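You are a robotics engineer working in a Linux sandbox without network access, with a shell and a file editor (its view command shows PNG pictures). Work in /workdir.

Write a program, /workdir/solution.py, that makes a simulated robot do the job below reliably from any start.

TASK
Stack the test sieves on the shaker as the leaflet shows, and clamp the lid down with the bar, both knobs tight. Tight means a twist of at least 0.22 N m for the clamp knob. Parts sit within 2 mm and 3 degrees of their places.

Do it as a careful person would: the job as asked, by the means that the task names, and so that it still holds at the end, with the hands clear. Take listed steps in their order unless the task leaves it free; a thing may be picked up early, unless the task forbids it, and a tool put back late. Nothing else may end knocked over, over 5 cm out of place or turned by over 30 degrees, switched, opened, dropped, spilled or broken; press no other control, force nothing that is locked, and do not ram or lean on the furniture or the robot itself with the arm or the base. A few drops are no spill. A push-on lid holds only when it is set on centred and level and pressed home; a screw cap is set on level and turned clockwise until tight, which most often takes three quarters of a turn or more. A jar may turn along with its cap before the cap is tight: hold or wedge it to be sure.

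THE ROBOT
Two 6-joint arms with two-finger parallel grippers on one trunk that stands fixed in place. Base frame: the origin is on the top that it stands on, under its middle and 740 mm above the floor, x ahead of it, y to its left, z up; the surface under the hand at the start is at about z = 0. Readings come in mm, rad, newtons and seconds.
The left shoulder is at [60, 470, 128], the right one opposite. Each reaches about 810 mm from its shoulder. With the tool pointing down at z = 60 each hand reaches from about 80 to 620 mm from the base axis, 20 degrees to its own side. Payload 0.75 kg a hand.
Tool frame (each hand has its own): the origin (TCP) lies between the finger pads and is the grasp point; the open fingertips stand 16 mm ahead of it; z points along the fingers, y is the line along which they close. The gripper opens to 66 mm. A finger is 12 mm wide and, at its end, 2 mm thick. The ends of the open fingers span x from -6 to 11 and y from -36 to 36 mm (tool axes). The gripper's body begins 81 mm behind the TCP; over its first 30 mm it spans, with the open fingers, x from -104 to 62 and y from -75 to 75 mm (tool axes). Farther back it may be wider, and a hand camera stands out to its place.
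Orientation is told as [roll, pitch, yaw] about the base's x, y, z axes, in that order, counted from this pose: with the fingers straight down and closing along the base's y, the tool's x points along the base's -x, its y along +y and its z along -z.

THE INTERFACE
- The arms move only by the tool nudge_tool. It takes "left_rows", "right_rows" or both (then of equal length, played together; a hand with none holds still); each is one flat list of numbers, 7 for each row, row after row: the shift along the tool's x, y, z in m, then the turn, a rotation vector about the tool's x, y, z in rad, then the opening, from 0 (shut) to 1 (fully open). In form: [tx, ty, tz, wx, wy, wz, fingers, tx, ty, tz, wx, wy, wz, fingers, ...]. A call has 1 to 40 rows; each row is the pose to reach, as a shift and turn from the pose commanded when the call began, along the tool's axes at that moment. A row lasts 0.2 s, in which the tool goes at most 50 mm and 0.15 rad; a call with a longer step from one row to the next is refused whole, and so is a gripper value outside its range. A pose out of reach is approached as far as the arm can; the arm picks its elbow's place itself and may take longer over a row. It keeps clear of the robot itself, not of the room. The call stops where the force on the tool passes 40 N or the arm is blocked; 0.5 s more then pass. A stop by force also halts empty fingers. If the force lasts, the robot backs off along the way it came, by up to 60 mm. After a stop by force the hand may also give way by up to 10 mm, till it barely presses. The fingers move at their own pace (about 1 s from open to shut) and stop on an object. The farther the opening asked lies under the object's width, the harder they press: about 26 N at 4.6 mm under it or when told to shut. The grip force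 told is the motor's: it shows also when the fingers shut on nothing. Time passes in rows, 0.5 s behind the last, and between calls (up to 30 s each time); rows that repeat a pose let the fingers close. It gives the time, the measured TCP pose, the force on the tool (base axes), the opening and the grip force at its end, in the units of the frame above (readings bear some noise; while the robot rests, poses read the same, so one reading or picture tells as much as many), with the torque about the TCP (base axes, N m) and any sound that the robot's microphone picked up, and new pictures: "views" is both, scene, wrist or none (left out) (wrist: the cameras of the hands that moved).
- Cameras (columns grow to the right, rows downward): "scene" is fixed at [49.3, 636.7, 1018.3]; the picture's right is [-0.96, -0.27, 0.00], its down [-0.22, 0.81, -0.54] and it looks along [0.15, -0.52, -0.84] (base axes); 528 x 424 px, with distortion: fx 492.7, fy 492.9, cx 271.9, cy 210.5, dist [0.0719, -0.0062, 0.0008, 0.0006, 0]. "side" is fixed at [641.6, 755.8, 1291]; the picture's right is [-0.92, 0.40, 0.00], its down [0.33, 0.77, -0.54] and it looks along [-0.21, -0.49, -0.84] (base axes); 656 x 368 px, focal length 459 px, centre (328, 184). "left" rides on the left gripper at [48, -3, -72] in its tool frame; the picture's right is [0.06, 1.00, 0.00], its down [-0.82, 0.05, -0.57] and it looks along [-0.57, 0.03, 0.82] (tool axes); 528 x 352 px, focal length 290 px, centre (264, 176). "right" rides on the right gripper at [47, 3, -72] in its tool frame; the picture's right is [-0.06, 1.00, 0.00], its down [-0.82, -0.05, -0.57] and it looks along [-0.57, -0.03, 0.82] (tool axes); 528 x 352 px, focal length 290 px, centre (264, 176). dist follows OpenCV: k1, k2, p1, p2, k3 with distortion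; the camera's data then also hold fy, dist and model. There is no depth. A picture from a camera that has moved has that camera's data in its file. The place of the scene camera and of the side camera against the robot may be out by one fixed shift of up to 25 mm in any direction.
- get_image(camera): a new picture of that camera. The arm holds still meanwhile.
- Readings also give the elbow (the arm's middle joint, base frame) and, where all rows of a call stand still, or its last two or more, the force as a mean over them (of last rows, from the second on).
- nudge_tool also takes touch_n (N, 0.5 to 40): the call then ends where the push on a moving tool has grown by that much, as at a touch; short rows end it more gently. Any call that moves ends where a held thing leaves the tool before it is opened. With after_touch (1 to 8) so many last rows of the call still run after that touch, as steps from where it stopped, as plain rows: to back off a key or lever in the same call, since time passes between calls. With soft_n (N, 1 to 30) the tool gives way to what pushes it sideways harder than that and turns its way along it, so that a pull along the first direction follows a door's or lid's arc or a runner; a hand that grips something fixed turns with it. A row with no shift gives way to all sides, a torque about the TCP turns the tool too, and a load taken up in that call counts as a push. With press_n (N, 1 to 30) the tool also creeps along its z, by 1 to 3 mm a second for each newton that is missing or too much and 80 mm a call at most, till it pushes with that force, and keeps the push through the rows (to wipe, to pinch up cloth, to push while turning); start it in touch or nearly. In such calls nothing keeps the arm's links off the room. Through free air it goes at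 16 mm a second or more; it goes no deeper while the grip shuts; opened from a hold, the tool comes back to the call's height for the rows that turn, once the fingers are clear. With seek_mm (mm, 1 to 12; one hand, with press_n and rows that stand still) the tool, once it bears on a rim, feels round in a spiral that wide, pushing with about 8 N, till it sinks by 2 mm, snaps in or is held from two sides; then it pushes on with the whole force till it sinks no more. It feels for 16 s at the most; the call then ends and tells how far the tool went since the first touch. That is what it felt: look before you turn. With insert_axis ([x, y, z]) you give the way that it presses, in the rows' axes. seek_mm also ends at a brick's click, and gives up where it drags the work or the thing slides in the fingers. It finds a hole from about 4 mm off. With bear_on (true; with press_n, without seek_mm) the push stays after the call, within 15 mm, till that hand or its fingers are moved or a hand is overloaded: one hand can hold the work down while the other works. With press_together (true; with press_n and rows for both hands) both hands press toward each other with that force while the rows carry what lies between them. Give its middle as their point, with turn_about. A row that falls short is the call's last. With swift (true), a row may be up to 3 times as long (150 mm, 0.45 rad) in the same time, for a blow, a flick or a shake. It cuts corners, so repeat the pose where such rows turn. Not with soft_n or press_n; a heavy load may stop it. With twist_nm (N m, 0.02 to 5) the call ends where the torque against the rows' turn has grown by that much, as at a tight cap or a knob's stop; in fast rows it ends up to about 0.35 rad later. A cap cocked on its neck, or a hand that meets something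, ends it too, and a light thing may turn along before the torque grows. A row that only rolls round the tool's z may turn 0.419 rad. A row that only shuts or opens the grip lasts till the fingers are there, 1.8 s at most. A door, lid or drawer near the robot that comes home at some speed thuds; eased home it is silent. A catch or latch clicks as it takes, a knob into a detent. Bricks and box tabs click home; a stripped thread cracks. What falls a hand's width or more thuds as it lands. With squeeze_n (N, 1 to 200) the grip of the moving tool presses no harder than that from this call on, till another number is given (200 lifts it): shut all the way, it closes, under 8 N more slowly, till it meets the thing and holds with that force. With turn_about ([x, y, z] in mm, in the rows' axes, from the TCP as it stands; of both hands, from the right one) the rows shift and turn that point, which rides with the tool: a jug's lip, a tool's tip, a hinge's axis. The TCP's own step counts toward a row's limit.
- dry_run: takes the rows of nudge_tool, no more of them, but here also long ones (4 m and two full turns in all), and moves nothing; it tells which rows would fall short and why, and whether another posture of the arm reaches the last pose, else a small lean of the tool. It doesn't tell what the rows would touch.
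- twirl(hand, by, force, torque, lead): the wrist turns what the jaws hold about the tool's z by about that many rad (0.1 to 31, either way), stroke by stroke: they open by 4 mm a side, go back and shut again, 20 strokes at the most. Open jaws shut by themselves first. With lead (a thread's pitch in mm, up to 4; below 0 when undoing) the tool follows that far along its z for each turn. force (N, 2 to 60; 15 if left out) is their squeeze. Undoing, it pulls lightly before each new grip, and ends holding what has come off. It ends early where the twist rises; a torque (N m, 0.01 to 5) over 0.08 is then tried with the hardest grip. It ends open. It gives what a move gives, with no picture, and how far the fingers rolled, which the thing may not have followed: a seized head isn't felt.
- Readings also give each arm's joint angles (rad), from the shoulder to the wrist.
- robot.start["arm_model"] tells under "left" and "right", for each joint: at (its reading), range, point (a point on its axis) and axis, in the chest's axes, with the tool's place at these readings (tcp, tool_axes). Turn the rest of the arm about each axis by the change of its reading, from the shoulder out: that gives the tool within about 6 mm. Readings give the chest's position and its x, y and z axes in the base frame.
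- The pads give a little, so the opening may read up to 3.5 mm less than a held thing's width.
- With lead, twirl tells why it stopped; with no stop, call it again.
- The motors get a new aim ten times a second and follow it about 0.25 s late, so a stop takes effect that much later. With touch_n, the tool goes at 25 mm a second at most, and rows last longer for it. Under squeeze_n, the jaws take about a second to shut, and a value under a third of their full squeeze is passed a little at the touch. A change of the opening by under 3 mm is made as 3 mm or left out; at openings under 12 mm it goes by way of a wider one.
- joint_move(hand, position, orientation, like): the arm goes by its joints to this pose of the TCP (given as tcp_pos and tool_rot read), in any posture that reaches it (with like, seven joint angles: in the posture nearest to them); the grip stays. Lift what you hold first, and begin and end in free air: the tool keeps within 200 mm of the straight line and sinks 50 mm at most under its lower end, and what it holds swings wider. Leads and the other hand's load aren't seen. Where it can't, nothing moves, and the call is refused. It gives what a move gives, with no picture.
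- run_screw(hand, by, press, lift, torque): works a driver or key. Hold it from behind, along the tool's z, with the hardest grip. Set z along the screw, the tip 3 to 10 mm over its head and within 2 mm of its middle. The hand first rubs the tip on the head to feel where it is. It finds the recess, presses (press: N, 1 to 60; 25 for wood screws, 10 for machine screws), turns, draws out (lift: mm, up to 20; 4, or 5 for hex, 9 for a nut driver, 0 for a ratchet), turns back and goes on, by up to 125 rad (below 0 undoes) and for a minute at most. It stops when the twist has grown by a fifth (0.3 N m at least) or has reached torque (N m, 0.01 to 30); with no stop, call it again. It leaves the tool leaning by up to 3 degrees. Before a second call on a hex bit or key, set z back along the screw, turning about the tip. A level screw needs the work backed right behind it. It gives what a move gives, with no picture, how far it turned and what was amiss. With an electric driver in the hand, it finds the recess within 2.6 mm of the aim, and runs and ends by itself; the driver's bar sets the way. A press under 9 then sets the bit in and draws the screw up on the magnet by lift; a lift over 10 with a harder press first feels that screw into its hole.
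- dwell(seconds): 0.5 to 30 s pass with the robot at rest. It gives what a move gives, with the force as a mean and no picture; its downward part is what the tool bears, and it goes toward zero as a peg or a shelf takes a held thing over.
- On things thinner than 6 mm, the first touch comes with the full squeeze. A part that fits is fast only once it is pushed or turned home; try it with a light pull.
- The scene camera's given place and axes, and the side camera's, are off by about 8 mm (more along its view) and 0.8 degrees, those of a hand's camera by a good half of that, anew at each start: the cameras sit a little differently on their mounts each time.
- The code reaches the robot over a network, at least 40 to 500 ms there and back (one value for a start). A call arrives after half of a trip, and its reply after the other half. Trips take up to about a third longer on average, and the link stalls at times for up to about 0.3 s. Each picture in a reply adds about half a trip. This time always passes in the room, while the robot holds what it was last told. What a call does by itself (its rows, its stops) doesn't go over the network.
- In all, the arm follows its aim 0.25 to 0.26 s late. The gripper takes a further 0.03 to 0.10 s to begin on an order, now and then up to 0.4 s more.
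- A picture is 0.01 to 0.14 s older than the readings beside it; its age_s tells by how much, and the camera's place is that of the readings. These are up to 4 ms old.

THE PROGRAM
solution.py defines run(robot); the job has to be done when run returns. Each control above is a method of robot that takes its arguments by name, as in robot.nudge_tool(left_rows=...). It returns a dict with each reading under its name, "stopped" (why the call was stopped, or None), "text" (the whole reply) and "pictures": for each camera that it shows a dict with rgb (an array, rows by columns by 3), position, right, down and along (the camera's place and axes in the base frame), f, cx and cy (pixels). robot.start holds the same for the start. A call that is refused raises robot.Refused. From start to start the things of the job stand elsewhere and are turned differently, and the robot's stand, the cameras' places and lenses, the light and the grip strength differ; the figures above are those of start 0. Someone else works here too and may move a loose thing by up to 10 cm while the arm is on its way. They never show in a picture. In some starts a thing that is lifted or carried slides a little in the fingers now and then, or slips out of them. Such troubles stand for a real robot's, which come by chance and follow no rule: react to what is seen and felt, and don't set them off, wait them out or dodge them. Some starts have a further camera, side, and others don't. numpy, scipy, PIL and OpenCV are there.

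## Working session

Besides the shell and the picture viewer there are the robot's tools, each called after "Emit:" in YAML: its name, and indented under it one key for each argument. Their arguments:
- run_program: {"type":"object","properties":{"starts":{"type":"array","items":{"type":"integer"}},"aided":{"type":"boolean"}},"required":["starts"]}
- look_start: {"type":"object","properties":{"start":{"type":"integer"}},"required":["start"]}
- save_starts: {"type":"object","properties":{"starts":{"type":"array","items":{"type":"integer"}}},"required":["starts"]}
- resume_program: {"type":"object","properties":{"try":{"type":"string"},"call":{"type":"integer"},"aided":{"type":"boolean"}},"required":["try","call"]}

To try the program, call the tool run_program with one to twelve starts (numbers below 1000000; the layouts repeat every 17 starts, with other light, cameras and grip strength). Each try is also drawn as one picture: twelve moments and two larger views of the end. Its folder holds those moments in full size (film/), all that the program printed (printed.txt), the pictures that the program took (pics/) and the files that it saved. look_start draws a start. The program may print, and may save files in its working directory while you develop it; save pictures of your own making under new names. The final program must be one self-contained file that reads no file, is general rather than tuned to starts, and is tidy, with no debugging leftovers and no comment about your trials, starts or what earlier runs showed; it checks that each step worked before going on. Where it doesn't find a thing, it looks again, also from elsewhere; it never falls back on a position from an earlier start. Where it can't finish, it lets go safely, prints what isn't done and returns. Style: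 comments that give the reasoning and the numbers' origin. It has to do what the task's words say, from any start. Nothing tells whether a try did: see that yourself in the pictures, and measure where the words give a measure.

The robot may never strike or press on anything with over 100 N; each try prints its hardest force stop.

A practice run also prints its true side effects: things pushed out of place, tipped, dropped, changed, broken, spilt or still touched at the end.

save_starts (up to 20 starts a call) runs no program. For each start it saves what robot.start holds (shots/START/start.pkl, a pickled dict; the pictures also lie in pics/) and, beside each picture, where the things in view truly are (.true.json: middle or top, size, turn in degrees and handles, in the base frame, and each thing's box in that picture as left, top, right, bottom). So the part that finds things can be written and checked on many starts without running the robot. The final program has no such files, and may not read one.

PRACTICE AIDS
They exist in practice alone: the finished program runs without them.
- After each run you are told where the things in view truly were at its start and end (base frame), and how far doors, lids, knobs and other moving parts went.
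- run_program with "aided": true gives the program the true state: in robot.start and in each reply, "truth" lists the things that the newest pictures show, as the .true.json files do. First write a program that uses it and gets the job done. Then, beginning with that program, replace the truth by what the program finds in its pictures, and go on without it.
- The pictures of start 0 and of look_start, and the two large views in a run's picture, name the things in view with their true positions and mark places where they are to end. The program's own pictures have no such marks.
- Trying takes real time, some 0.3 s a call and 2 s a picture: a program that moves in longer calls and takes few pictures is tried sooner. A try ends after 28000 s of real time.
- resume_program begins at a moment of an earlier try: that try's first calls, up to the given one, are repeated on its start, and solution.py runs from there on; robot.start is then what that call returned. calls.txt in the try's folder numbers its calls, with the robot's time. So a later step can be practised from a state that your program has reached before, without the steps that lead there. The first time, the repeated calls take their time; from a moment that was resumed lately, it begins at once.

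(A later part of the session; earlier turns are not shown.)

```bash
cd /workdir && cat dev/e5.py dev/harness.py dev/lib.py dev/ov.py dev/say.sh build.py; for s in 0 6 2 9; do echo == $s; dev/say.sh 015_start$s; done
```

```text
def mount(c, part, goal, stop=False):
    last = None
    for attempt in range(7):
        if not part.pose: c.search(part, last)
        last = part.pose.p
        arm, grasp, target = c.plan(part, goal)
        if not c.pick(arm, part, grasp): continue
        at = c.bring(arm, target)
        if target is goal and stop: return arm, at
        if part is c.bar: checkpoint((c, arm, at), 'bar over')
        c.lower(arm, at); c.release(arm); fit = c.inspect(arm, part, at)
        part.pose = fit.pose
        if target is goal:
            part.pose, part.placed = at, True
            return
def run(robot):
    c = Handler(robot); JOB.append(c); c.survey(); checkpoint(c, 'survey')
    for k, part in enumerate(c.dishes + [c.lid]):
        mount(c, part, Pose([0, 0, PLATE_Z + k * STACK_PITCH]))
    checkpoint(c, 'lid')
    mount(c, c.bar, Pose([0, 0, POST_SHOULDER]))
    checkpoint(c, 'bar')
    knob = max(c.knobs, key=lambda k: k.pose.p[1])
    arm, at = mount(c, knob, Pose([0, POST_Y, POST_SHOULDER + 12]), True)
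    checkpoint((c, arm, at), 'knob over')

# ---- development harness
import pickle, time, traceback
np.set_printoptions(precision=2, suppress=True, linewidth=220)
NOTES = []; JOB = []
SPY = None
def say(*a):
    a = [round(float(x), 2) if isinstance(x, (float, np.floating)) else x for x in a]
    print('[%d]' % (len(SPY.log) - 1 if SPY else 0), *a, file=open('say.txt', 'a'))
def note(tag, **k):
    NOTES.append((tag, len(SPY.log) - 1 if SPY else 0, k))
def tw(t): return np.r_[t[:3], np.degrees(t[3:])]
class Spy:
    def __init__(s, robot):
        global SPY
        s.robot = robot; s.start = robot.start; s.Refused = robot.Refused; s.log = [('start', {}, robot.start)]; SPY = s
    def __getattr__(s, name):
        def call(**k):
            o = getattr(s.robot, name)(**k)
            s.log.append((name, k, o))
            odd = [(a, b) for a, b in o.items() if 'reach' in a or 'sound' in a]
            if o.get('stopped') or odd: say('   !!', name, o.get('stopped'), odd)
            return o
        return call
    def save(s):
        L = []
        for n, k, o in s.log:
            o = dict(o)
            if o.get('pictures'):
                o['pictures'] = {c: dict(p, rgb=cv2.imencode('.png', np.asarray(p['rgb']))[1]) for c, p in o['pictures'].items()}
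            L.append((n, k, o))
        pickle.dump((L, NOTES), open('log.pkl', 'wb'))
_run = run
def run(robot):
    spy = Spy(robot); t = time.process_time()
    try:
        _run(spy)
    except Exception:
        say(traceback.format_exc()); print(traceback.format_exc().splitlines()[-1])
        if JOB: checkpoint(JOB[0], 'failure')
    finally:
        say('cpu', time.process_time() - t, 'time', spy.log[-1][2].get('time_s')); spy.save()
import zlib, io, os
class _P(pickle.Pickler):
    def persistent_id(s, o):
        if isinstance(o, Spy): return 'robot'
        if o is UNKNOWN_BENCH: return 'UNKNOWN_BENCH'
        if isinstance(o, type) and globals().get(o.__name__) is o and o.__module__ == Pose.__module__: return o.__name__
        if isinstance(o, Tones) or isinstance(o, np.ndarray) and o.shape == (352, 528, 3): return 'none'
class _U(pickle.Unpickler):
    def persistent_load(s, p): return SPY if p == 'robot' else None if p == 'none' else globals()[p]
def checkpoint(job, tag=''):
    b = io.BytesIO(); _P(b).dump(job); n = len(SPY.log) - 1
    open('ckpt_%d.z' % n, 'wb').write(zlib.compress(b.getvalue(), 1)); say('checkpoint', tag, n)
def restore(path):
    return _U(io.BytesIO(zlib.decompress(open(path, 'rb').read()))).load()
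import sys,glob,pickle,time,json,os; sys.path.insert(0,'/workdir')
from mont import mont
for _f in sorted(glob.glob('/workdir/src/*.py')): exec(compile(open(_f).read(),_f,'exec'))
np.set_printoptions(precision=2,suppress=True,linewidth=220)
def say(*a): pass
def note(*a,**k): pass
def tw(t): return np.r_[t[:3], np.degrees(t[3:])]
def load(run):
    f=sorted(glob.glob(f'/workdir/runs/{run}*/log.pkl'))[0] if not os.path.exists(f'/workdir/runs/{run}/log.pkl') else f'/workdir/runs/{run}/log.pkl'
    L,N=pickle.load(open(f,'rb'))
    for n,k,o in L:
        for c,p in (o.get('pictures') or {}).items(): p['rgb']=cv2.imdecode(p['rgb'],cv2.IMREAD_UNCHANGED)
    return L,N
class Rb:
    def __init__(s,start): s.start=start
NAMES=['pan','purple','yellow','blue','red','green','orange','lid','bar','knob','knob']
def dataset(run):
    """cell with final calibrations, all views, truth in shaker frame (approx)"""
    L,N=load(run); c=Cell(Rb(L[0][2])); views=[]; truth={}
    for a in c.arms:
        a.calibration=[k['c'] for t,i,k in N if t=='cal' and k['name']==a.name][-1]; a.sightings=[0]*5
    for i,(n,k,o) in enumerate(L):
        if 'left_tcp_pos' in o:
            for a in c.arms: a.read(o)
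        for a in c.arms:
            if i and a.name in o.get('pictures',{}):
                v=View(a,o['pictures'][a.name]); v.rgb=o['pictures'][a.name]['rgb']; v.i=i; v.survey=any(t=='survey' and j==i for t,j,_ in N); views.append(v)
        T=o.get('truth') or []
        if len(T)>=len(truth.get('all',[])): truth['all']=T
        for t in T:
            if t['name'] in('leaflet','bar rest'): truth[t['name']]=t
    mid=-(c.arms[0].base().inverse().p+c.arms[1].base().inverse().p)/2
    truth['shift']=mid*[1,1,0]
    return c,views,truth
RUNS=sorted([os.path.basename(p) for p in glob.glob('/workdir/runs/01[12]_*')],key=lambda s:int(s.split('start')[1]))
VERBOSE=False
import zlib, io
class _U(pickle.Unpickler):
    def persistent_load(s, p): return None if p in ('robot','none') else globals()[p]
def restore(path): return _U(io.BytesIO(zlib.decompress(open(path,'rb').read()))).load()
def part_named(n):
    return Pan(n) if n=='pan' else Lid(n) if n=='lid' else Bar(n) if n=='bar' else Knob(n) if n=='knob' else Sieve(n.split()[0],*SIEVE_PAINTS[n.split()[0]])
def overlay(L,i,k,S=1.25,draw=True):
    pic=L[i][2]['pictures'][k['arm']]; im=cv2.resize(pic['rgb'],None,fx=S,fy=S,interpolation=cv2.INTER_CUBIC)
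    if draw and k.get('pose'):
        P=Pose(*k['pose']); C=Pose(*k['cam']); e=part_named(k['part']).edges(P.inverse()(C.p[None])[0])
        l=(P(e.points)-C.p)@C.R; uv=(l[:,:2]/l[:,2:]*pic['f']+[pic['cx'],pic['cy']])*S-0.5
        for u,d in zip(uv,l[:,2]):
            if d>5 and np.abs(u).max()<3000: cv2.circle(im,(int(u[0]*16),int(u[1]*16)),16,(255,0,0),-1,cv2.LINE_AA,4)
    cv2.putText(im,str(i),(5,20),0,0.7,(255,255,0),2)
    return im
def grid_save(ims,cols=2,path='tmp/a.png'):
    from PIL import Image
    ims=list(ims)
    while len(ims)%cols: ims.append(ims[0]*0)
    Image.fromarray(np.vstack([np.hstack(ims[i:i+cols]) for i in range(0,len(ims),cols)])).save(path)
def replay(run):
    """cell from the run's first checkpoint, and a function giving the View of call i"""
    L,N=load(run); d=sorted(glob.glob(f'/workdir/runs/{run}*'))[0]
    c=restore(sorted(glob.glob(d+'/ckpt_*.z'),key=lambda s:int(s.split('_')[-1][:-2]))[0])
    def view(i):
        name=list(L[i][2]['pictures'])[0]; a=c.arms[name=='right']; j=i
        while 'left_tcp_pos' not in L[j][2]: j-=1
        a.read(L[j][2]); v=View(a,L[i][2]['pictures'][name]); v.rgb=L[i][2]['pictures'][name]['rgb']; v.truth=L[i][2].get('truth'); v.i=i; return v
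    return c,L,N,view
def draw(v,pts,box=None,S=2,gamma=0.75):
    x0,y0,w,h=box or (0,0,528,352)
    im=cv2.resize(np.uint8(255*(v.rgb[y0:y0+h,x0:x0+w]/255.)**gamma),None,fx=S,fy=S,interpolation=cv2.INTER_CUBIC)
    for u in v.pixels(pts):
        if abs(u).max()<2000: cv2.circle(im,tuple(int(x) for x in ((u-[x0,y0]+.5)*S-.5)*16),14,(255,0,0),-1,16,4)
    cv2.putText(im,str(v.i),(5,20),0,0.7,(255,255,0),2)
    return im
exec(open('dev/lib.py').read())
# ov.py run scale cols i j k ...   (overlay of noted fits; plain picture if none)
L,N=load(sys.argv[1]); S=float(sys.argv[2]); F={i:k for t,i,k in N if t=='fit'}
idx=[int(a) for a in sys.argv[4:]] or list(F)
grid_save([overlay(L,i,F.get(i) or dict(arm=[c for c in L[i][2]['pictures']][0]),S) for i in idx],int(sys.argv[3]))
#!/bin/bash
awk '/checkpoint survey/{f=1} f||/Traceback|!!/' /workdir/runs/$1*/say.txt | grep -v '^\[[0-9]*\]       ' | sed 's/  */ /g; s/\[ /[/g; s/ \]/]/g' | cut -c1-170
#!/usr/bin/env python3
"""build.py [final | dev | experiment.py]"""
import sys,glob,re
mode=sys.argv[1] if len(sys.argv)>1 else 'dev'
text=''.join(open(f).read() for f in sorted(glob.glob('/workdir/src/*.py')))
if mode=='final':
    text=''.join(l for l in text.splitlines(True) if not l.rstrip().endswith('#DBG'))
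else:
    if mode!='dev': text+='\n\n'+open(mode).read()
    text+=open('/workdir/dev/harness.py').read()
compile(text,'solution.py','exec')
open('/workdir/solution.py','w').write(text); print(mode,len(text.splitlines()),'lines')
== 0
[82] checkpoint survey 82
[82] PLAN pan 22.19 22.19 right tilt 20 to [0. 0. 42.]
[86] pick pan [-1.24 1.13 -1.24 0.11 0.03 0.] [-93.9 -225.42 -1.55]
[89] at [0.05 -0.32 -0.33 -0.06 0.04 0.02]
[90] pick pan [0.45 0.03 0.41 -0.01 -0.06 -0.] [-93.45 -225.39 -1.14]
[92] at [0.61 0.5 0.31 0.07 -0.1 0.09]
[93] width 3.1 26.3
[95] fast 53.18 slid 57.4 [0.03 0.52 0.29 -0.11 -0.89 -0.26]
[95] hold pan w 3.1 change [-0.06 0.27 -0.11 -0.14 -0.29 -0.12] share 0.84 iv 0.37 ag 0.52
[95] bring 8.14 [1.21 0.59 1.26 -0.23 0.96 -2.55]
[95] route 18 [[-61, -247, 71], [-102, -237, 77], [-111, -101, 86], [-86, -7, 140], [-30, 26, 91]]
[100] fast 48.92 slid 55.08 [-1.42 0.05 1.08 -0.69 -0.36 -2.23]
[100] hold pan w 3.1 change [-0.03 -0.13 0.12 -0.09 -0.24 -0.19] share 0.82 iv 0.37 ag 0.83
[101] over [-0.37 0.43 11.3 -0.06 -0.11 0.13]
[102] down [-0.67 -0.53 -0.62 -0.2 0.02 0.22]
[105] inspect pan [-0.69 -0.37 -0.44 -0.73 1.52 -0.] share 0.85 iv 0.69 ag 0.99
[105] PLAN purple sieve 24.14 24.14 left tilt 20 to [0. 0. 62.]
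[105] route 18 [[-30, 25, 99], [-47, 40, 137], [-53, -100, 245], [-28, -488, 327]]
[111] pick purple sieve [-0.93 -2.47 -0.55 0.14 0.03 0.] [-209.54 201.11 -1.35]
[114] at [0.69 0.34 -0.17 0.04 -0.2 0.1]
[115] pick purple sieve [-0.08 0.03 0.51 -0.02 -0.06 -0.] [-209.62 201.15 -0.84]
[116] at [-0.47 -0.71 0.14 0.01 0.19 0.12]
[117] width 3.1 25.7
[119] fast 56.31 slid 57.47 [0.01 0.37 -0.45 -0.05 0.65 -0.13]
[119] hold purple sieve w 3.1 change [-0.02 0.22 -0.14 0.03 0.26 -0.02] share 0.94 iv 0.53 ag 0.94
[119] bring 10.14 [1.14 0.47 1.39 -0.16 1.01 -2.39]
[119] route 18 [[-181, 227, 72], [-163, 198, 78], [-80, -13, 129], [-25, -30, 111]]
[123] fast 57.14 slid 57.46 [0.02 -0.16 0.45 -0.11 -0.22 -0.36]
[123] hold purple sieve w 3.1 change [-0.02 -0.13 0.36 -0.16 -0.13 -0.31] share 0.93 iv 0.52 ag 1.0
[125] over [0.53 -0.09 9.46 -0.03 -0.03 0.19]
[126] down [-0.23 1.12 1.1 0.1 -0.08 0.36]
[129] inspect purple sieve [-0.03 0.56 -1.34 0.41 -0.45 0.] share 0.98 iv 0.69 ag 1.0
[129] PLAN yellow sieve 22.21 22.21 right tilt 20 to [0. 0. 82.]
[129] route 18 [[-26, -30, 121], [-26, 16, 254], [-28, 454, 329]]
[134] pick yellow sieve [1.37 1.93 0.61 0.14 0.16 0.] [-238.22 -311.69 -0.79]
[136] at [0.4 0.88 0.43 0.13 -0.25 -0.08]
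[137] pick yellow sieve [-0.14 0.03 0.33 -0.04 -0.01 0.] [-238.36 -311.66 -0.45]
[138] at [-0.11 0.34 -0.12 0.09 -0.08 -0.12]
[139] width 2.5 25.8
[141] fast 23.26 slid 23.59 [-0.24 -0.1 -1.23 -0.02 0.56 -0.03]
[141] hold yellow sieve w 2.5 change [-0.1 0.07 -0.76 -0.2 0.1 0.05] share 0.82 iv 0.25 ag 0.0
[141] bring 8.37 [1.21 0.56 1.17 -0.21 1.08 -2.58]
[141] route 18 [[-202, -326, 75], [-144, -131, 90], [-68, 5, 150], [-29, 26, 130]]
[145] fast 22.14 slid 21.88 [0.16 -0.44 -0.77 -0.08 0.15 -0.25]
[145] hold yellow sieve w 2.5 change [0.06 -0.3 -0.38 -0.16 0.01 -0.4] share 0.79 iv 0.25 ag 0.0
[151] over [0.4 0.03 8.77 -0.11 0.06 -0.07]
[152] down [-0.22 -0.12 1.83 0.1 0.05 0.13]
[155] inspect yellow sieve [-0.02 -0.45 -1.18 -0.89 -0.59 -0.] share 0.99 iv 0.69 ag 1.0
[155] PLAN blue sieve 24.14 24.14 left tilt 20 to [0. 0. 102.]
[155] route 18 [[-29, 25, 147], [-39, 18, 159], [-39, -86, 281], [-28, -488, 327]]
[162] pick blue sieve [-1.6 -2.77 1.08 0.25 -0.1 -0.] [173.76 416.21 -0.97]
[164] at [-0.08 -0.18 0.62 -0.21 0.06 0.14]
[165] pick blue sieve [0.01 0.07 -0.23 0.03 0.03 0.] [173.76 416.28 -1.19]
[166] at [0.85 -0.35 1.07 -0.06 0.08 0.26]
[167] width 2.7 26.5
[169] fast 58.44 slid 59.73 [-0.89 0.23 1.07 -0.09 0.25 -0.3]
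[169] hold blue sieve w 2.7 change [-0.33 0.27 0.75 -0.2 0.16 -1.03] share 0.97 iv 0.53 ag 1.0
[169] bring 10.14 [1.15 0.43 1.31 -0.14 1.12 -2.43]
[169] route 18 [[139, 428, 72], [115, 55, 149], [34, -7, 207], [-25, -30, 153]]
[174] fast 59.72 slid 59.88 [0.18 -0.12 0.22 -0.19 -0.11 -0.6]
[174] hold blue sieve w 2.9 change [-0. -0.12 0.27 -0.2 -0.01 -0.37] share 0.94 iv 0.54 ag 1.0
[176] over [0.22 0.06 9.6 -0.11 -0.05 0.14]
[177] down [0.24 0.35 2.5 -0.08 -0.3 -0.03]
[180] inspect blue sieve [0.35 -0.21 -1.39 0.47 -0.2 0.] share 0.99 iv 0.68 ag 1.0
[180] PLAN red sieve 20.87 20.87 right tilt 20 to [0. 0. 122.]
[180] route 18 [[-23, -31, 172], [17, 22, 227], [-28, 454, 329]]
[185] pick red sieve [-0.95 0.16 -0.05 0.14 0.03 0.] [-208.33 -98.5 -1.14]
[188] at [-0.18 -0.3 0.81 -0.01 -0.04 0.15]
[189] pick red sieve [-0.14 0.06 0.5 0.04 -0.05 -0.] [-208.46 -98.44 -0.63]
[190] at [0.88 0.45 -0.18 0.2 -0.17 -0.14]
[191] width 2.9 25.5
[193] fast 55.55 slid 58.74 [-0.41 -0.14 1.54 -0.23 0.21 -0.84]
[193] hold red sieve w 2.7 change [-0.19 -0.03 1.02 -0.42 0.12 -1.11] share 0.96 iv 0.55 ag 0.92
[193] bring 7.67 [0.94 0.65 0.89 0.23 1.34 2.33]
[193] route 18 [[-175, -78, 69], [-35, 10, 202], [39, 0, 172]]
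[196] fast 56.08 slid 56.04 [0.1 -0.13 0.42 -0.19 0.42 -0.59]
[196] hold red sieve w 2.7 change [0. -0.13 0.37 -0.24 0.29 -0.42] share 0.96 iv 0.55 ag 0.87
[197] over [-0.43 0.24 10.29 -0.13 0.31 0.17]
[198] down [0.48 0.82 -1.32 0.1 0.06 0.01]
[201] inspect red sieve [0.09 1.06 -1.4 0.7 1.04 0.] share 0.93 iv 0.69 ag 0.99
[201] PLAN green sieve 24.18 24.18 left tilt 20 to [0. 0. 142.]
[205] pick green sieve [2.85 -2.75 -0.3 0.02 -0.09 0.] [2.64 367.26 -1.25]
[206] at [0.85 -0.5 2.43 -0.17 -0.49 0.1]
[207] pick green sieve [0.25 0.42 0.73 -0.02 0.12 -0.] [2.89 367.68 -0.52]
[208] at [-0.01 -0.26 0.56 -0.13 -0.26 0.09]
[209] width 2.0 26.0
[211] fast 59.98 slid 62.01 [-1.3 0.42 -0.16 0.06 0.25 0.12]
[211] hold green sieve w 2.0 change [-0.49 0.42 -0.28 0.12 0.06 -0.98] share 0.93 iv 0.54 ag 0.95
[211] bring 10.19 [1.02 0.27 1.43 0.22 1.11 2.74]
[211] route 18 [[-3, 406, 76], [79, 176, 91], [41, 59, 235], [4, 23, 226], [-39, -1, 191]]
[216] fast 59.35 slid 59.85 [0.01 0.17 -0.24 -0.05 0.56 -0.17]
[216] hold green sieve w 2.0 change [-0.02 0.1 -0.07 0. 0.31 -0.08] share 0.93 iv 0.54 ag 0.95
[219] over [0.16 0.34 10.53 0.07 -0.06 0.13]
[220] down [0.56 -0.55 -0. -0.07 -0.04 0.19]
[223] inspect green sieve [0.9 -0.42 -1.3 -0.1 0.01 -0.] share 0.98 iv 0.69 ag 1.0
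[223] PLAN orange sieve 24.17 24.17 right tilt 20 to [0. 0. 162.]
[223] route 18 [[-37, -2, 208], [6, 73, 275], [-28, 454, 329]]
[228] pick orange sieve [-0.07 0.01 1.11 0.17 -0.17 -0.] [157.7 -75.81 -1.]
[231] at [-0.92 0.03 -2.05 -0.29 -0.01 0.39]
[232] pick orange sieve [0.08 0.14 0.13 -0.03 -0.11 0.] [157.78 -75.67 -0.87]
< truncated lines 274-362 >
..., 111]]
[132] fast 10.96 slid 14.99 [-0.92 0.35 4.12 -0.05 8. -0.38]
[132] hold purple sieve w 3.1 change [-0.92 0.35 4.12 -0.05 8. -0.38] share 0.55 iv 0.21 ag 0.0
[134] over [-0.51 -0.04 11.31 0.18 0.08 -0.19]
[135] down [0.2 -1.52 0.49 -0.11 -0.09 -0.24]
[138] inspect purple sieve [-1.47 0.06 1.59 2.02 3.57 0.] share 0.91 iv 0.52 ag 1.0
[138] PLAN yellow sieve 19.39 19.39 right tilt 20 to [0. 0. 82.]
[138] route 18 [[-24, -33, 129], [-69, 106, 273], [-27, 347, 326]]
[143] pick yellow sieve [0.51 0.92 0.79 -0.03 0.01 0.] [-44.58 -465.38 -0.54]
[146] at [-0.16 0.46 0.31 0.09 -0.15 -0.05]
[147] pick yellow sieve [0.01 0.38 0.37 0.01 0.01 -0.] [-44.57 -465. -0.17]
[148] at [-0.02 0.7 1.04 0.26 -0.13 0.17]
[149] width 3.1 24.2
[151] fast 65.91 slid 66.34 [-0.23 0.07 -0.48 -0.02 0.3 -0.03]
[151] hold yellow sieve w 3.1 change [-0.09 0.11 -0.36 -0.08 0.18 0.15] share 0.92 iv 0.59 ag 0.91
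[151] bring 4.31 [1.18 0.87 0.61 0.08 1.32 2.9]
[151] route 18 [[-6, -472, 72], [-8, -467, 87], [-119, -151, 105], [-104, -2, 156], [-72, 16, 136], [-39, 0, 132]]
[157] fast 62.61 slid 61.97 [0.23 -0.21 -0.69 -0. 0.18 -0.04]
[157] hold yellow sieve w 3.1 change [0.05 -0.09 -0.33 -0.11 -0.05 -0.29] share 0.87 iv 0.58 ag 0.93
[163] over [0.23 -0.08 15.15 0.18 -0.06 0.05]
[164] down [-0.24 -0.63 1.68 0.34 -0.09 -0.04]
[167] inspect yellow sieve [-0.21 -0.5 -0.11 -0.22 -0.56 -0.] share 0.99 iv 0.69 ag 1.0
[167] PLAN blue sieve 24.14 24.14 left tilt 20 to [0. 0. 102.]
[167] route 18 [[-40, -1, 158], [-81, -59, 263], [-26, -589, 326]]
[172] pick blue sieve [-0.72 0.57 1.67 0.07 -0.2 -0.] [141.96 333.7 -0.12]
[174] at [0.9 -0.25 0.88 -0.13 -0.27 0.16]
[175] pick blue sieve [-0.01 0.09 0.05 0.01 -0. -0.] [141.95 333.8 -0.07]
[176] at [-0.19 -0.27 1.75 -0.07 -0.29 0.05]
[177] width 3.1 24.0
[179] fast 11.28 slid 14.31 [-1.34 0.22 4.29 -0.1 2.44 -0.32]
[179] hold blue sieve w 3.1 change [-1.34 0.22 4.29 -0.1 2.44 -0.32] share 0.64 iv 0.19 ag 0.0
[179] bring 10.11 [0.84 0.52 1.16 0. 1.74 0.07]
[179] route 18 [[107, 351, 73], [128, 215, 129], [54, 34, 176], [30, 25, 157]]
[183] fast 9.14 slid 13.56 [-1.95 0.37 10.16 -0.16 -10.26 -0.08]
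[183] hold blue sieve w 3.1 change [-1.95 0.37 10.16 -0.16 -10.26 -0.08] share 0.27 iv 0.44 ag 0.9
[183] Traceback (most recent call last):
 File "solution.py", line 1666, in run
 _run(spy)
 ~~~~^^^^^
 File "solution.py", line 1623, in run
 mount(c, part, Pose([0, 0, PLATE_Z + k * STACK_PITCH]))
 ~~~~~^^^^^^^^^^^^^^^^^^^^^^^^^^^^^^^^^^^^^^^^^^^^^^^^^^
 File "solution.py", line 1612, in mount
 at = c.bring(arm, target)
 File "solution.py", line 1576, in bring
 self.check_hold(arm)
 ~~~~~~~~~~~~~~~^^^^^
 File "solution.py", line 1562, in check_hold
 raise Failure("the %s is not in the fingers" % part.name)
<run_path>.Failure: the blue sieve is not in the fingers

[183] checkpoint failure 183
[183] cpu 17.25 time None
== 2
[85] checkpoint survey 85
[85] PLAN pan 24.11 24.11 left tilt 20 to [0. 0. 42.]
[86] route 18 [[-64, 0, 233], [82, 25, 160], [156, 26, 95]]
[89] pick pan [-5.23 -0.41 -1.14 0.04 0.28 0.] [120.46 1.23 -1.55]
[91] at [-0.13 -0.27 1.36 -0.17 -0.05 -0.11]
[92] pick pan [0.15 0.31 0.7 -0.06 -0.03 0.] [120.61 1.54 -0.85]
[94] at [-0.36 -0.31 -1.69 -0.01 0.07 -0.05]
[95] width 3.1 21.3
[97] fast 80.89 slid 81.5 [-0.87 0.18 0.37 -0.02 0.14 -0.]
[97] hold pan w 2.9 change [-0.36 0.15 0.22 -0.05 0.12 0.7] share 0.84 iv 0.56 ag 0.74
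[97] bring 10.11 [1.18 0.54 1.36 -0.36 1.31 -1.32]
[97] route 18 [[150, 27, 63], [163, 32, 78], [61, 12, 175], [-48, 23, 170], [-24, 31, 90]]
[103] fast 73.32 slid 74.64 [0.24 0.52 0.92 0.25 0.19 0.66]
[103] hold pan w 2.9 change [0.03 0.49 0.83 0.33 0.22 0.35] share 0.78 iv 0.56 ag 0.98
[105] over [0.21 0.13 9.47 0.15 -0.08 -0.19]
[106] down [0.29 -0.72 1.22 -0.12 -0.08 -0.03]
[109] inspect pan [-0.92 -0.23 -0.88 -0.12 1.31 0.] share 0.85 iv 0.72 ag 1.0
[109] PLAN purple sieve 24.12 24.12 left tilt 20 to [0. 0. 62.]
[110] route 18 [[-24, 30, 107], [-56, 32, 126], [-67, 108, 193], [-28, 239, 173], [11, 260, 94]]
[115] pick purple sieve [1.89 -0.09 -0.74 0.12 -0.05 -0.] [-26.19 258.83 -2.15]
[116] at [-0.39 -0.53 -0.36 -0.15 0.07 0.09]
[117] pick purple sieve [0.23 0.02 1.24 0.08 -0.17 -0.] [-25.96 258.85 -0.91]
[118] at [0.24 -0.64 -0.69 -0.03 0.2 0.01]
[119] width 3.3 21.0
[121] fast 51.23 slid 51.73 [0.03 -0.08 0.14 0.07 -0.04 0.22]
[121] hold purple sieve w 3.3 change [0.05 -0.06 0.07 0.02 -0.02 0.19] share 0.94 iv 0.46 ag 0.95
[121] bring 10.12 [1.18 0.49 1.36 -0.25 1.02 -2.38]
[121] route 18 [[12, 260, 72], [-59, 233, 81], [-84, 145, 87], [-80, -13, 128], [-25, -30, 111]]
[126] fast 47.11 slid 48.91 [-0.36 0. 0.48 0.05 -0.01 0.14]
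[126] hold purple sieve w 3.1 change [-0.1 0.12 0.18 -0.01 0.08 -0.2] share 0.89 iv 0.49 ag 0.95
[129] over [0.45 0.18 9.49 0.02 -0.07 0.06]
[130] down [-0.25 -0.38 3.01 -0.2 -0.02 0.04]
[133] inspect purple sieve [-0.06 -0.22 -1.39 0.43 -0.26 -0.] share 0.98 iv 0.71 ag 1.0
[133] PLAN yellow sieve 24.1 24.1 right tilt 20 to [0. 0. 82.]
[133] route 18 [[-26, -29, 123], [-30, -27, 163], [29, 12, 214], [-28, 449, 327]]
[139] pick yellow sieve [0.3 2.03 -0.21 -0.26 0.13 -0.] [-146.84 -378.02 -2.48]
[142] at [0.48 0.64 0.51 0.13 -0.07 0.16]
[143] pick yellow sieve [0.19 0. 0.47 0. -0.02 0.] [-146.65 -378.02 -2.01]
[145] at [-0.55 0.73 0.16 -0.03 0.08 -0.12]
[146] width 3.3 21.3
[148] fast 64.73 slid 64.73 [0.22 0.35 -1.06 0.17 0.51 0.6]
[148] hold yellow sieve w 3.3 change [-0.04 0.47 -0.57 -0.03 0.23 0.24] share 0.95 iv 0.58 ag 0.95
[148] bring 10.1 [1.19 0.58 1.15 -0.19 1.14 -2.63]
[148] route 18 [[-109, -386, 72], [74, -215, 82], [81, -40, 202], [-37, 28, 182], [-30, 26, 131]]
[153] fast 60.43 slid 60.97 [-0.22 -0.12 0.2 -0.07 0.19 -0.21]
[153] hold yellow sieve w 3.3 change [-0.05 -0.13 0.1 -0.03 0.11 0.02] share 0.93 iv 0.57 ag 0.95
[159] over [-0.02 -0.43 10.53 -0.16 0.05 -0.06]
[160] down [0.56 -0.77 1.63 -0.08 -0.29 0.17]
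[163] inspect yellow sieve [0.79 -0.63 -1.51 -0.92 -0.99 0.] share 1.0 iv 0.7 ag 1.0
[163] PLAN blue sieve 24.12 24.12 left tilt 20 to [0. 0. 102.]
[163] route 18 [[-28, 25, 142], [-38, 29, 146], [-40, -85, 278], [-26, -489, 325]]
[169] pick blue sieve [0.39 -0.29 1.61 0.03 -0.11 0.] [131.41 187.07 -1.04]
[172] at [0.1 -0.5 -0.89 -0.13 0.17 0.03]
[173] pick blue sieve [-0.1 0.3 0.55 -0.02 -0.03 -0.] [131.31 187.37 -0.49]
[174] at [0.79 -0.48 1.36 -0.01 -0.05 0.19]
[175] width 3.1 20.2
[177] fast 57.15 slid 56.8 [-0.65 0.01 -0.3 0.11 0.24 0.3]
[177] hold blue sieve w 3.1 change [-0.24 0.01 -0.3 0.18 0.12 -0.27] share 0.94 iv 0.52 ag 0.95
[177] bring 10.12 [1.18 0.46 1.27 -0.23 1.14 -2.42]
[177] route 18 [[100, 212, 69], [84, 17, 180], [13, -23, 180], [-25, -30, 152]]
[182] fast 55.1 slid 54.59 [-0.02 0.19 -0.39 0.02 0.27 0.07]
[182] hold blue sieve w 3.1 change [-0.01 0.08 -0.17 0.07 0.07 0.09] share 0.93 iv 0.51 ag 0.95
[183] over [-0.3 0.19 11.8 0.24 -0.17 -0.07]
[184] down [0.75 -0.96 2.31 -0.12 -0.23 0.22]
[187] inspect blue sieve [0.44 -1.02 -1.43 0.35 -0.17 0.] share 0.98 iv 0.7 ag 1.0
[187] PLAN red sieve 24.1 24.1 right tilt 20 to [0. 0. 122.]
[187] route 18 [[-24, -31, 170], [12, 50, 256], [-28, 449, 327]]
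[192] pick red sieve [-2.63 0.39 -2.02 -0.2 0.01 -0.] [-175.28 -237.87 -2.92]
[195] at [-0.69 0.73 0.52 -0.04 0.04 -0.2]
[196] pick red sieve [0.34 -0.05 0.75 -0.07 -0.05 0.] [-174.94 -237.92 -2.17]
[198] at [0.05 -0.63 -0.76 -0.1 0.03 -0.06]
[199] width 2.4 21.1
[201] fast 63.22 slid 62.05 [-0.47 0.21 -1.22 -0.05 0.34 -0.09]
[201] hold red sieve w 2.4 change [-0.23 0.29 -0.92 -0.27 0.14 0.26] share 0.93 iv 0.57 ag 0.93
[201] bring 10.11 [1.19 0.57 1.05 -0.18 1.25 -2.66]
[201] route 18 [[-147, -267, 70], [-120, -104, 89], [-87, -17, 186], [-77, 10, 185], [-29, 26, 169]]
[206] fast 56.41 slid 59.61 [-0.01 -0.2 -0.54 -0.09 0.25 -0.24]
[206] hold red sieve w 2.4 change [0.01 -0.14 -0.39 -0.15 0.09 -0.23] share 0.92 iv 0.53 ag 0.95
[208] over [-0.49 0.33 11.59 0.04 -0.12 0.1]
[209] down [0.36 2.96 7.05 1.01 -0.45 -0.02]
[212] inspect red sieve [1.19 3.13 2.81 8.04 -2.34 0.] share 0.97 iv 0.62 ag 1.0
[212] PLAN green sieve 24.18 24.18 left tilt 20 to [0. 0. 142.]
[212] route 18 [[-28, 28, 191], [27, -14, 215], [-26, -489, 325]]
[217] pick green sieve [-0.36 -1.46 0.23 -0.04 0.05 -0.] [-132.45 66.13 -1.4]
[218] at [-0.5 -0.38 0.51 -0.02 -0.49 -0.36]
[219] pick green sieve [0.36 0.24 0.53 -0.04 0.04 -0.] [-132.09 66.37 -0.86]
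[221] at [0.1 0.02 -1.79 0.22 -0.02 -0.14]
[222] width 3.1 21.2
[224] fast 50.69 slid 50.87 [0.01 -0.02 0.76 -0. 0.2 0.01]
[224] hold green sieve w 3.1 change [0.04 0. 0.58 -0.13 0.18 -0.01] share 0.93 iv 0.46 ag 0.94
[224] bring 10.17 [1.05 0.29 1.4 0.12 1.12 2.77]
[224] route 18 [[-146, 103, 72], [-144, 42, 138], [-113, 23, 211], [-39, -1, 190]]
[228] fast 45.38 slid 45.97 [-0.11 -0.07 0.55 -0.09 0.2 -0.29]
[228] hold green sieve w 3.1 change [-0.06 0.06 0.33 -0.13 0.29 -0.34] share 0.9 iv 0.47 ag 1.0
[231] over [-0.42 0.39 11.64 0.08 -0.01 -0.09]
[232] down [-0.22 -0.42 3.35 -0.35 -0.22 -0.01]
[235] inspect green sieve [-0.27 0.59 2.54 5.71 -0.33 -0.] share 0.97 iv 0.7 ag 1.0
[235] PLAN orange sieve 24.13 24.13 left tilt 20 to [0. 0. 162.]
[236] route 18 [[-39, -2, 209], [-94, 51, 190], [-184, 281, 94]]
[239] pick orange sieve [-1.5 -0.66 0.18 0.11 0.09 0.] [-224.07 272.56 -1.25]
[240] at [0.61 0.46 1.21 0.09 -0.16 -0.]
[241] pick orange sieve [0.13 -0.08 0.37 -0. 0.04 0.] [-223.94 272.48 -0.88]
[242] at [-0.73 -0.21 -0.84 -0.07 -0. -0.02]
[243] width 2.2 20.7
[245] fast 56.64 slid 53.82 [-1.04 0.19 -0.06 0.08 0.02 0.2]
[245] hold orange sieve w 2.2 change [-0.39 0.19 -0.16 0.12 -0.13 -0.72] share 0.94 iv 0.51 ag 0.99
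[245] bring 10.21 [1.05 0.28 1.35 0.12 1.18 2.76]
[245] route 18 [[-185, 278, 75], [-91, 17, 257], [-39, -1, 210]]
[249] fast 52.99 slid 52.71 [-0.39 0.16 0.35 0.1 0.49 0.26]
[249] hold orange sieve w 2.2 change [-0.09 0.18 0.17 0.02 0.34 -0.14] share 0.91 iv 0.52 ag 0.97
[251] over [-0.44 -0.25 11.65 -0.13 0.04 -0.02]
[252] down [0.07 -0.62 2.93 -0.25 -0.06 -0.09]
[255] inspect orange sieve [0.17 0.34 2.87 5.92 -0.16 0.] share 0.98 iv 0.72 ag 0.97
[255] PLAN lid 18.1 18.1 right tilt 30 to [0. 0. 182.]
[255] route 18 [[-37, -2, 232], [31, 143, 300], [-28, 449, 327]]
[258] route 18 [[-28, -491, 327], [-178, -76, 120], [-202, -53, 91]]
[261] pick lid [1.26 0.34 -0.36 0.03 0.18 0.] [-207.58 -50.02 -2.77]
[263] at [-0.26 0.05 -1.29 -0.26 -0.07 -0.12]
[264] pick lid [0.09 0.12 0.35 -0.06 0. -0.] [-207.49 -49.89 -2.42]
[266] at [-0.26 -0.85 -1.91 -0.17 0.12 -0.27]
[267] width 22.9 21.3
[269] fast 66.45 slid 66.82 [0.76 0.44 -0.31 -0.08 -0.28 -0.42]
[269] hold lid w 22.9 change [0.67 0.48 -0.24 -0.07 -0.11 -0.25] share 1.0 iv 0.6 ag 0.89
[269] bring 10.23 [0.96 0.4 1.18 0.31 1.17 2.43]
[269] route 18 [[-202, -55, 64], [-105, 7, 220], [-46, -2, 245], [0, -7, 227]]
[273] fast 67.68 slid 67.8 [-0.05 0.13 0.07 0.01 -0.07 0.06]
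[273] hold lid w 22.9 change [-0.05 0.13 0.07 0. -0.06 0.03] share 1.0 iv 0.61 ag 0.86
[275] over [-0.12 -0.53 10.87 0.09 0.13 0.05]
[276] down [0.24 -0.1 7.2 0.7 -0.31 -0.11]
[279] inspect lid [0.05 1.52 8.17 -1.71 -6.32 -0.] share 0.69 iv 0.78 ag 0.83
[279] checkpoint lid 279
[279] PLAN bar 18.21 18.21 right tilt 30 to [0. 0. 208.]
[280] route 18 [[0, -7, 252], [-15, -129, 272], [17, -381, 86]]
[283] pick bar [-1.71 -0.09 3.71 -6.41 -1.13 0.56] [17.38 -387.61 6.33]
[284] at [0.61 0.37 0.83 0.48 -0.15 -0.07]
[285] pick bar [0.67 0.04 2.42 6.41 1.37 -0.69] [18.05 -387.57 8.75]
[287] at [0.08 0.1 0.02 0.23 0.11 -0.21]
[288] width 0.0 16.1
[290] fast 2.31 slid 27.67 [-7.81 -0.2 40.76 -0.02 -2.11 0.2]
[290] hold bar w 0.0 change [-7.81 -0.2 40.76 -0.02 -2.11 0.2] share 0.94 iv 0.28 ag 0.0
[290] bring 10.19 [0.93 0.35 1.08 0.32 1.29 2.44]
[290] route 18 [[16, -381, 72], [60, -236, 159], [115, -99, 192], [111, -74, 248], [17, -44, 315], [0, -22, 297]]
[296] fast 0.21 slid 2.98 [-2.03 0. -0.36 -0.02 -22.52 0.07]
[296] hold bar w 0.0 change [-2.03 0. -0.36 -0.02 -22.52 0.07] share 0.05 iv 0.44 ag 0.0
[296] Traceback (most recent call last):
 File "solution.py", line 1666, in run
 _run(spy)
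 ~~~~^^^^^
 File "solution.py", line 1625, in run
 mount(c, c.bar, Pose([0, 0, POST_SHOULDER]))
 ~~~~~^^^^^^^^^^^^^^^^^^^^^^^^^^^^^^^^^^^^^^^
 File "solution.py", line 1612, in mount
 at = c.bring(arm, target)
 File "solution.py", line 1576, in bring
 self.check_hold(arm)
 ~~~~~~~~~~~~~~~^^^^^
 File "solution.py", line 1562, in check_hold
 raise Failure("the %s is not in the fingers" % part.name)
<run_path>.Failure: the bar is not in the fingers

[296] checkpoint failure 296
[296] cpu 22.76 time None
== 9
[79] checkpoint survey 79
[79] PLAN pan 16.29 16.29 right tilt 20 to [0. 0. 42.]
[83] pick pan [0.12 1.36 0.3 0.09 0.06 0.] [-216.72 -249.91 -0.83]
[84] at [-0.34 -0.19 1.97 0.24 -0.4 0.09]
[85] pick pan None None
[89] found pan [-216.88 -251.61 -1.26]
[89] PLAN pan 16.29 16.29 right tilt 20 to [0. 0. 42.]
[93] pick pan [-0.19 2.08 0.67 -0.03 0.15 -0.] [-217.07 -249.53 -0.58]
[94] at [-0.26 0.09 1.63 0.29 -0.26 -0.06]
[95] pick pan [0.37 -0.24 0.34 -0.05 -0.02 -0.] [-216.7 -249.77 -0.24]
[96] at [0.81 -0.27 0.36 -0.01 -0.14 -0.02]
[97] width 3.1 29.8
[99] fast 47.81 slid 51.38 [-0.84 0.33 -0.8 -0.23 -1.19 -0.64]
[99] hold pan w 3.1 change [-0.33 0.29 -0.7 -0.38 -0.88 0.2] share 0.91 iv 0.31 ag 0.0
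[99] bring 0.85 [1.15 0.84 0.8 0.14 1.15 2.92]
[99] route 18 [[-210, -290, 72], [-144, -92, 93], [-79, 11, 106], [-39, 1, 91]]
[103] fast 34.16 slid 39.42 [0.02 -0.3 -0.46 -0.01 3.06 0.04]
[103] hold pan w 2.7 change [0.07 0.17 0.17 -0.06 1.29 -0.39] share 0.69 iv 0.3 ag 0.0
[107] over [0.25 0.41 10.4 0.04 -0.01 0.11]
[108] down [0.5 0.91 3.88 0.25 -0.07 0.]
[111] inspect pan [0.35 -2.35 -1.42 -3.01 0.04 -0.] share 0.73 iv 0.7 ag 0.82
[111] PLAN purple sieve 24.14 24.14 left tilt 20 to [0. 0. 62.]
[111] route 18 False
[111] route 14 [[-39, 2, 111], [-74, 15, 105], [-105, -44, 137], [-92, -70, 127], [-28, -592, 328]]
[119] pick purple sieve [-0.27 0.53 -0.54 0.09 -0.02 -0.] [115.61 218.54 -1.62]
[120] at [0.32 -0.6 1.26 -0.18 -0.17 0.25]
[121] pick purple sieve [0.12 0.1 1. 0.12 -0.21 -0.] [115.73 218.64 -0.63]
[122] at [0.51 0.21 0.32 0.04 -0.13 0.24]
[123] width 2.0 30.0
[124] !! nudge_tool stopped in row 8 (left hand): the held thing left the tool; the commanded pose is now the measured one []
[124] Traceback (most recent call last):
 File "solution.py", line 1666, in run
 _run(spy)
 ~~~~^^^^^
 File "solution.py", line 1623, in run
 mount(c, part, Pose([0, 0, PLATE_Z + k * STACK_PITCH]))
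 ~~~~~^^^^^^^^^^^^^^^^^^^^^^^^^^^^^^^^^^^^^^^^^^^^^^^^^^
 File "solution.py", line 1611, in mount
 if not c.pick(arm, part, grasp): continue
 ~~~~~~^^^^^^^^^^^^^^^^^^
 File "solution.py", line 1541, in pick
 raise Failure("the %s was not lifted: %s" % (part.name, trouble))
<run_path>.Failure: the purple sieve was not lifted: stopped in row 8 (left hand): the held thing left the tool; the commanded pose is now the measured one

[124] checkpoint failure 124
[124] cpu 13.71 time 345.8
```

```bash
cd /workdir && python dev/ov.py 015_start6 1.0 3 151 157 179 183 132 138 && cp tmp/a.png tmp/b.png && python dev/ov.py 015_start2 1.0 3 206 212 283 285 290 279
```

```text
(no output)
```

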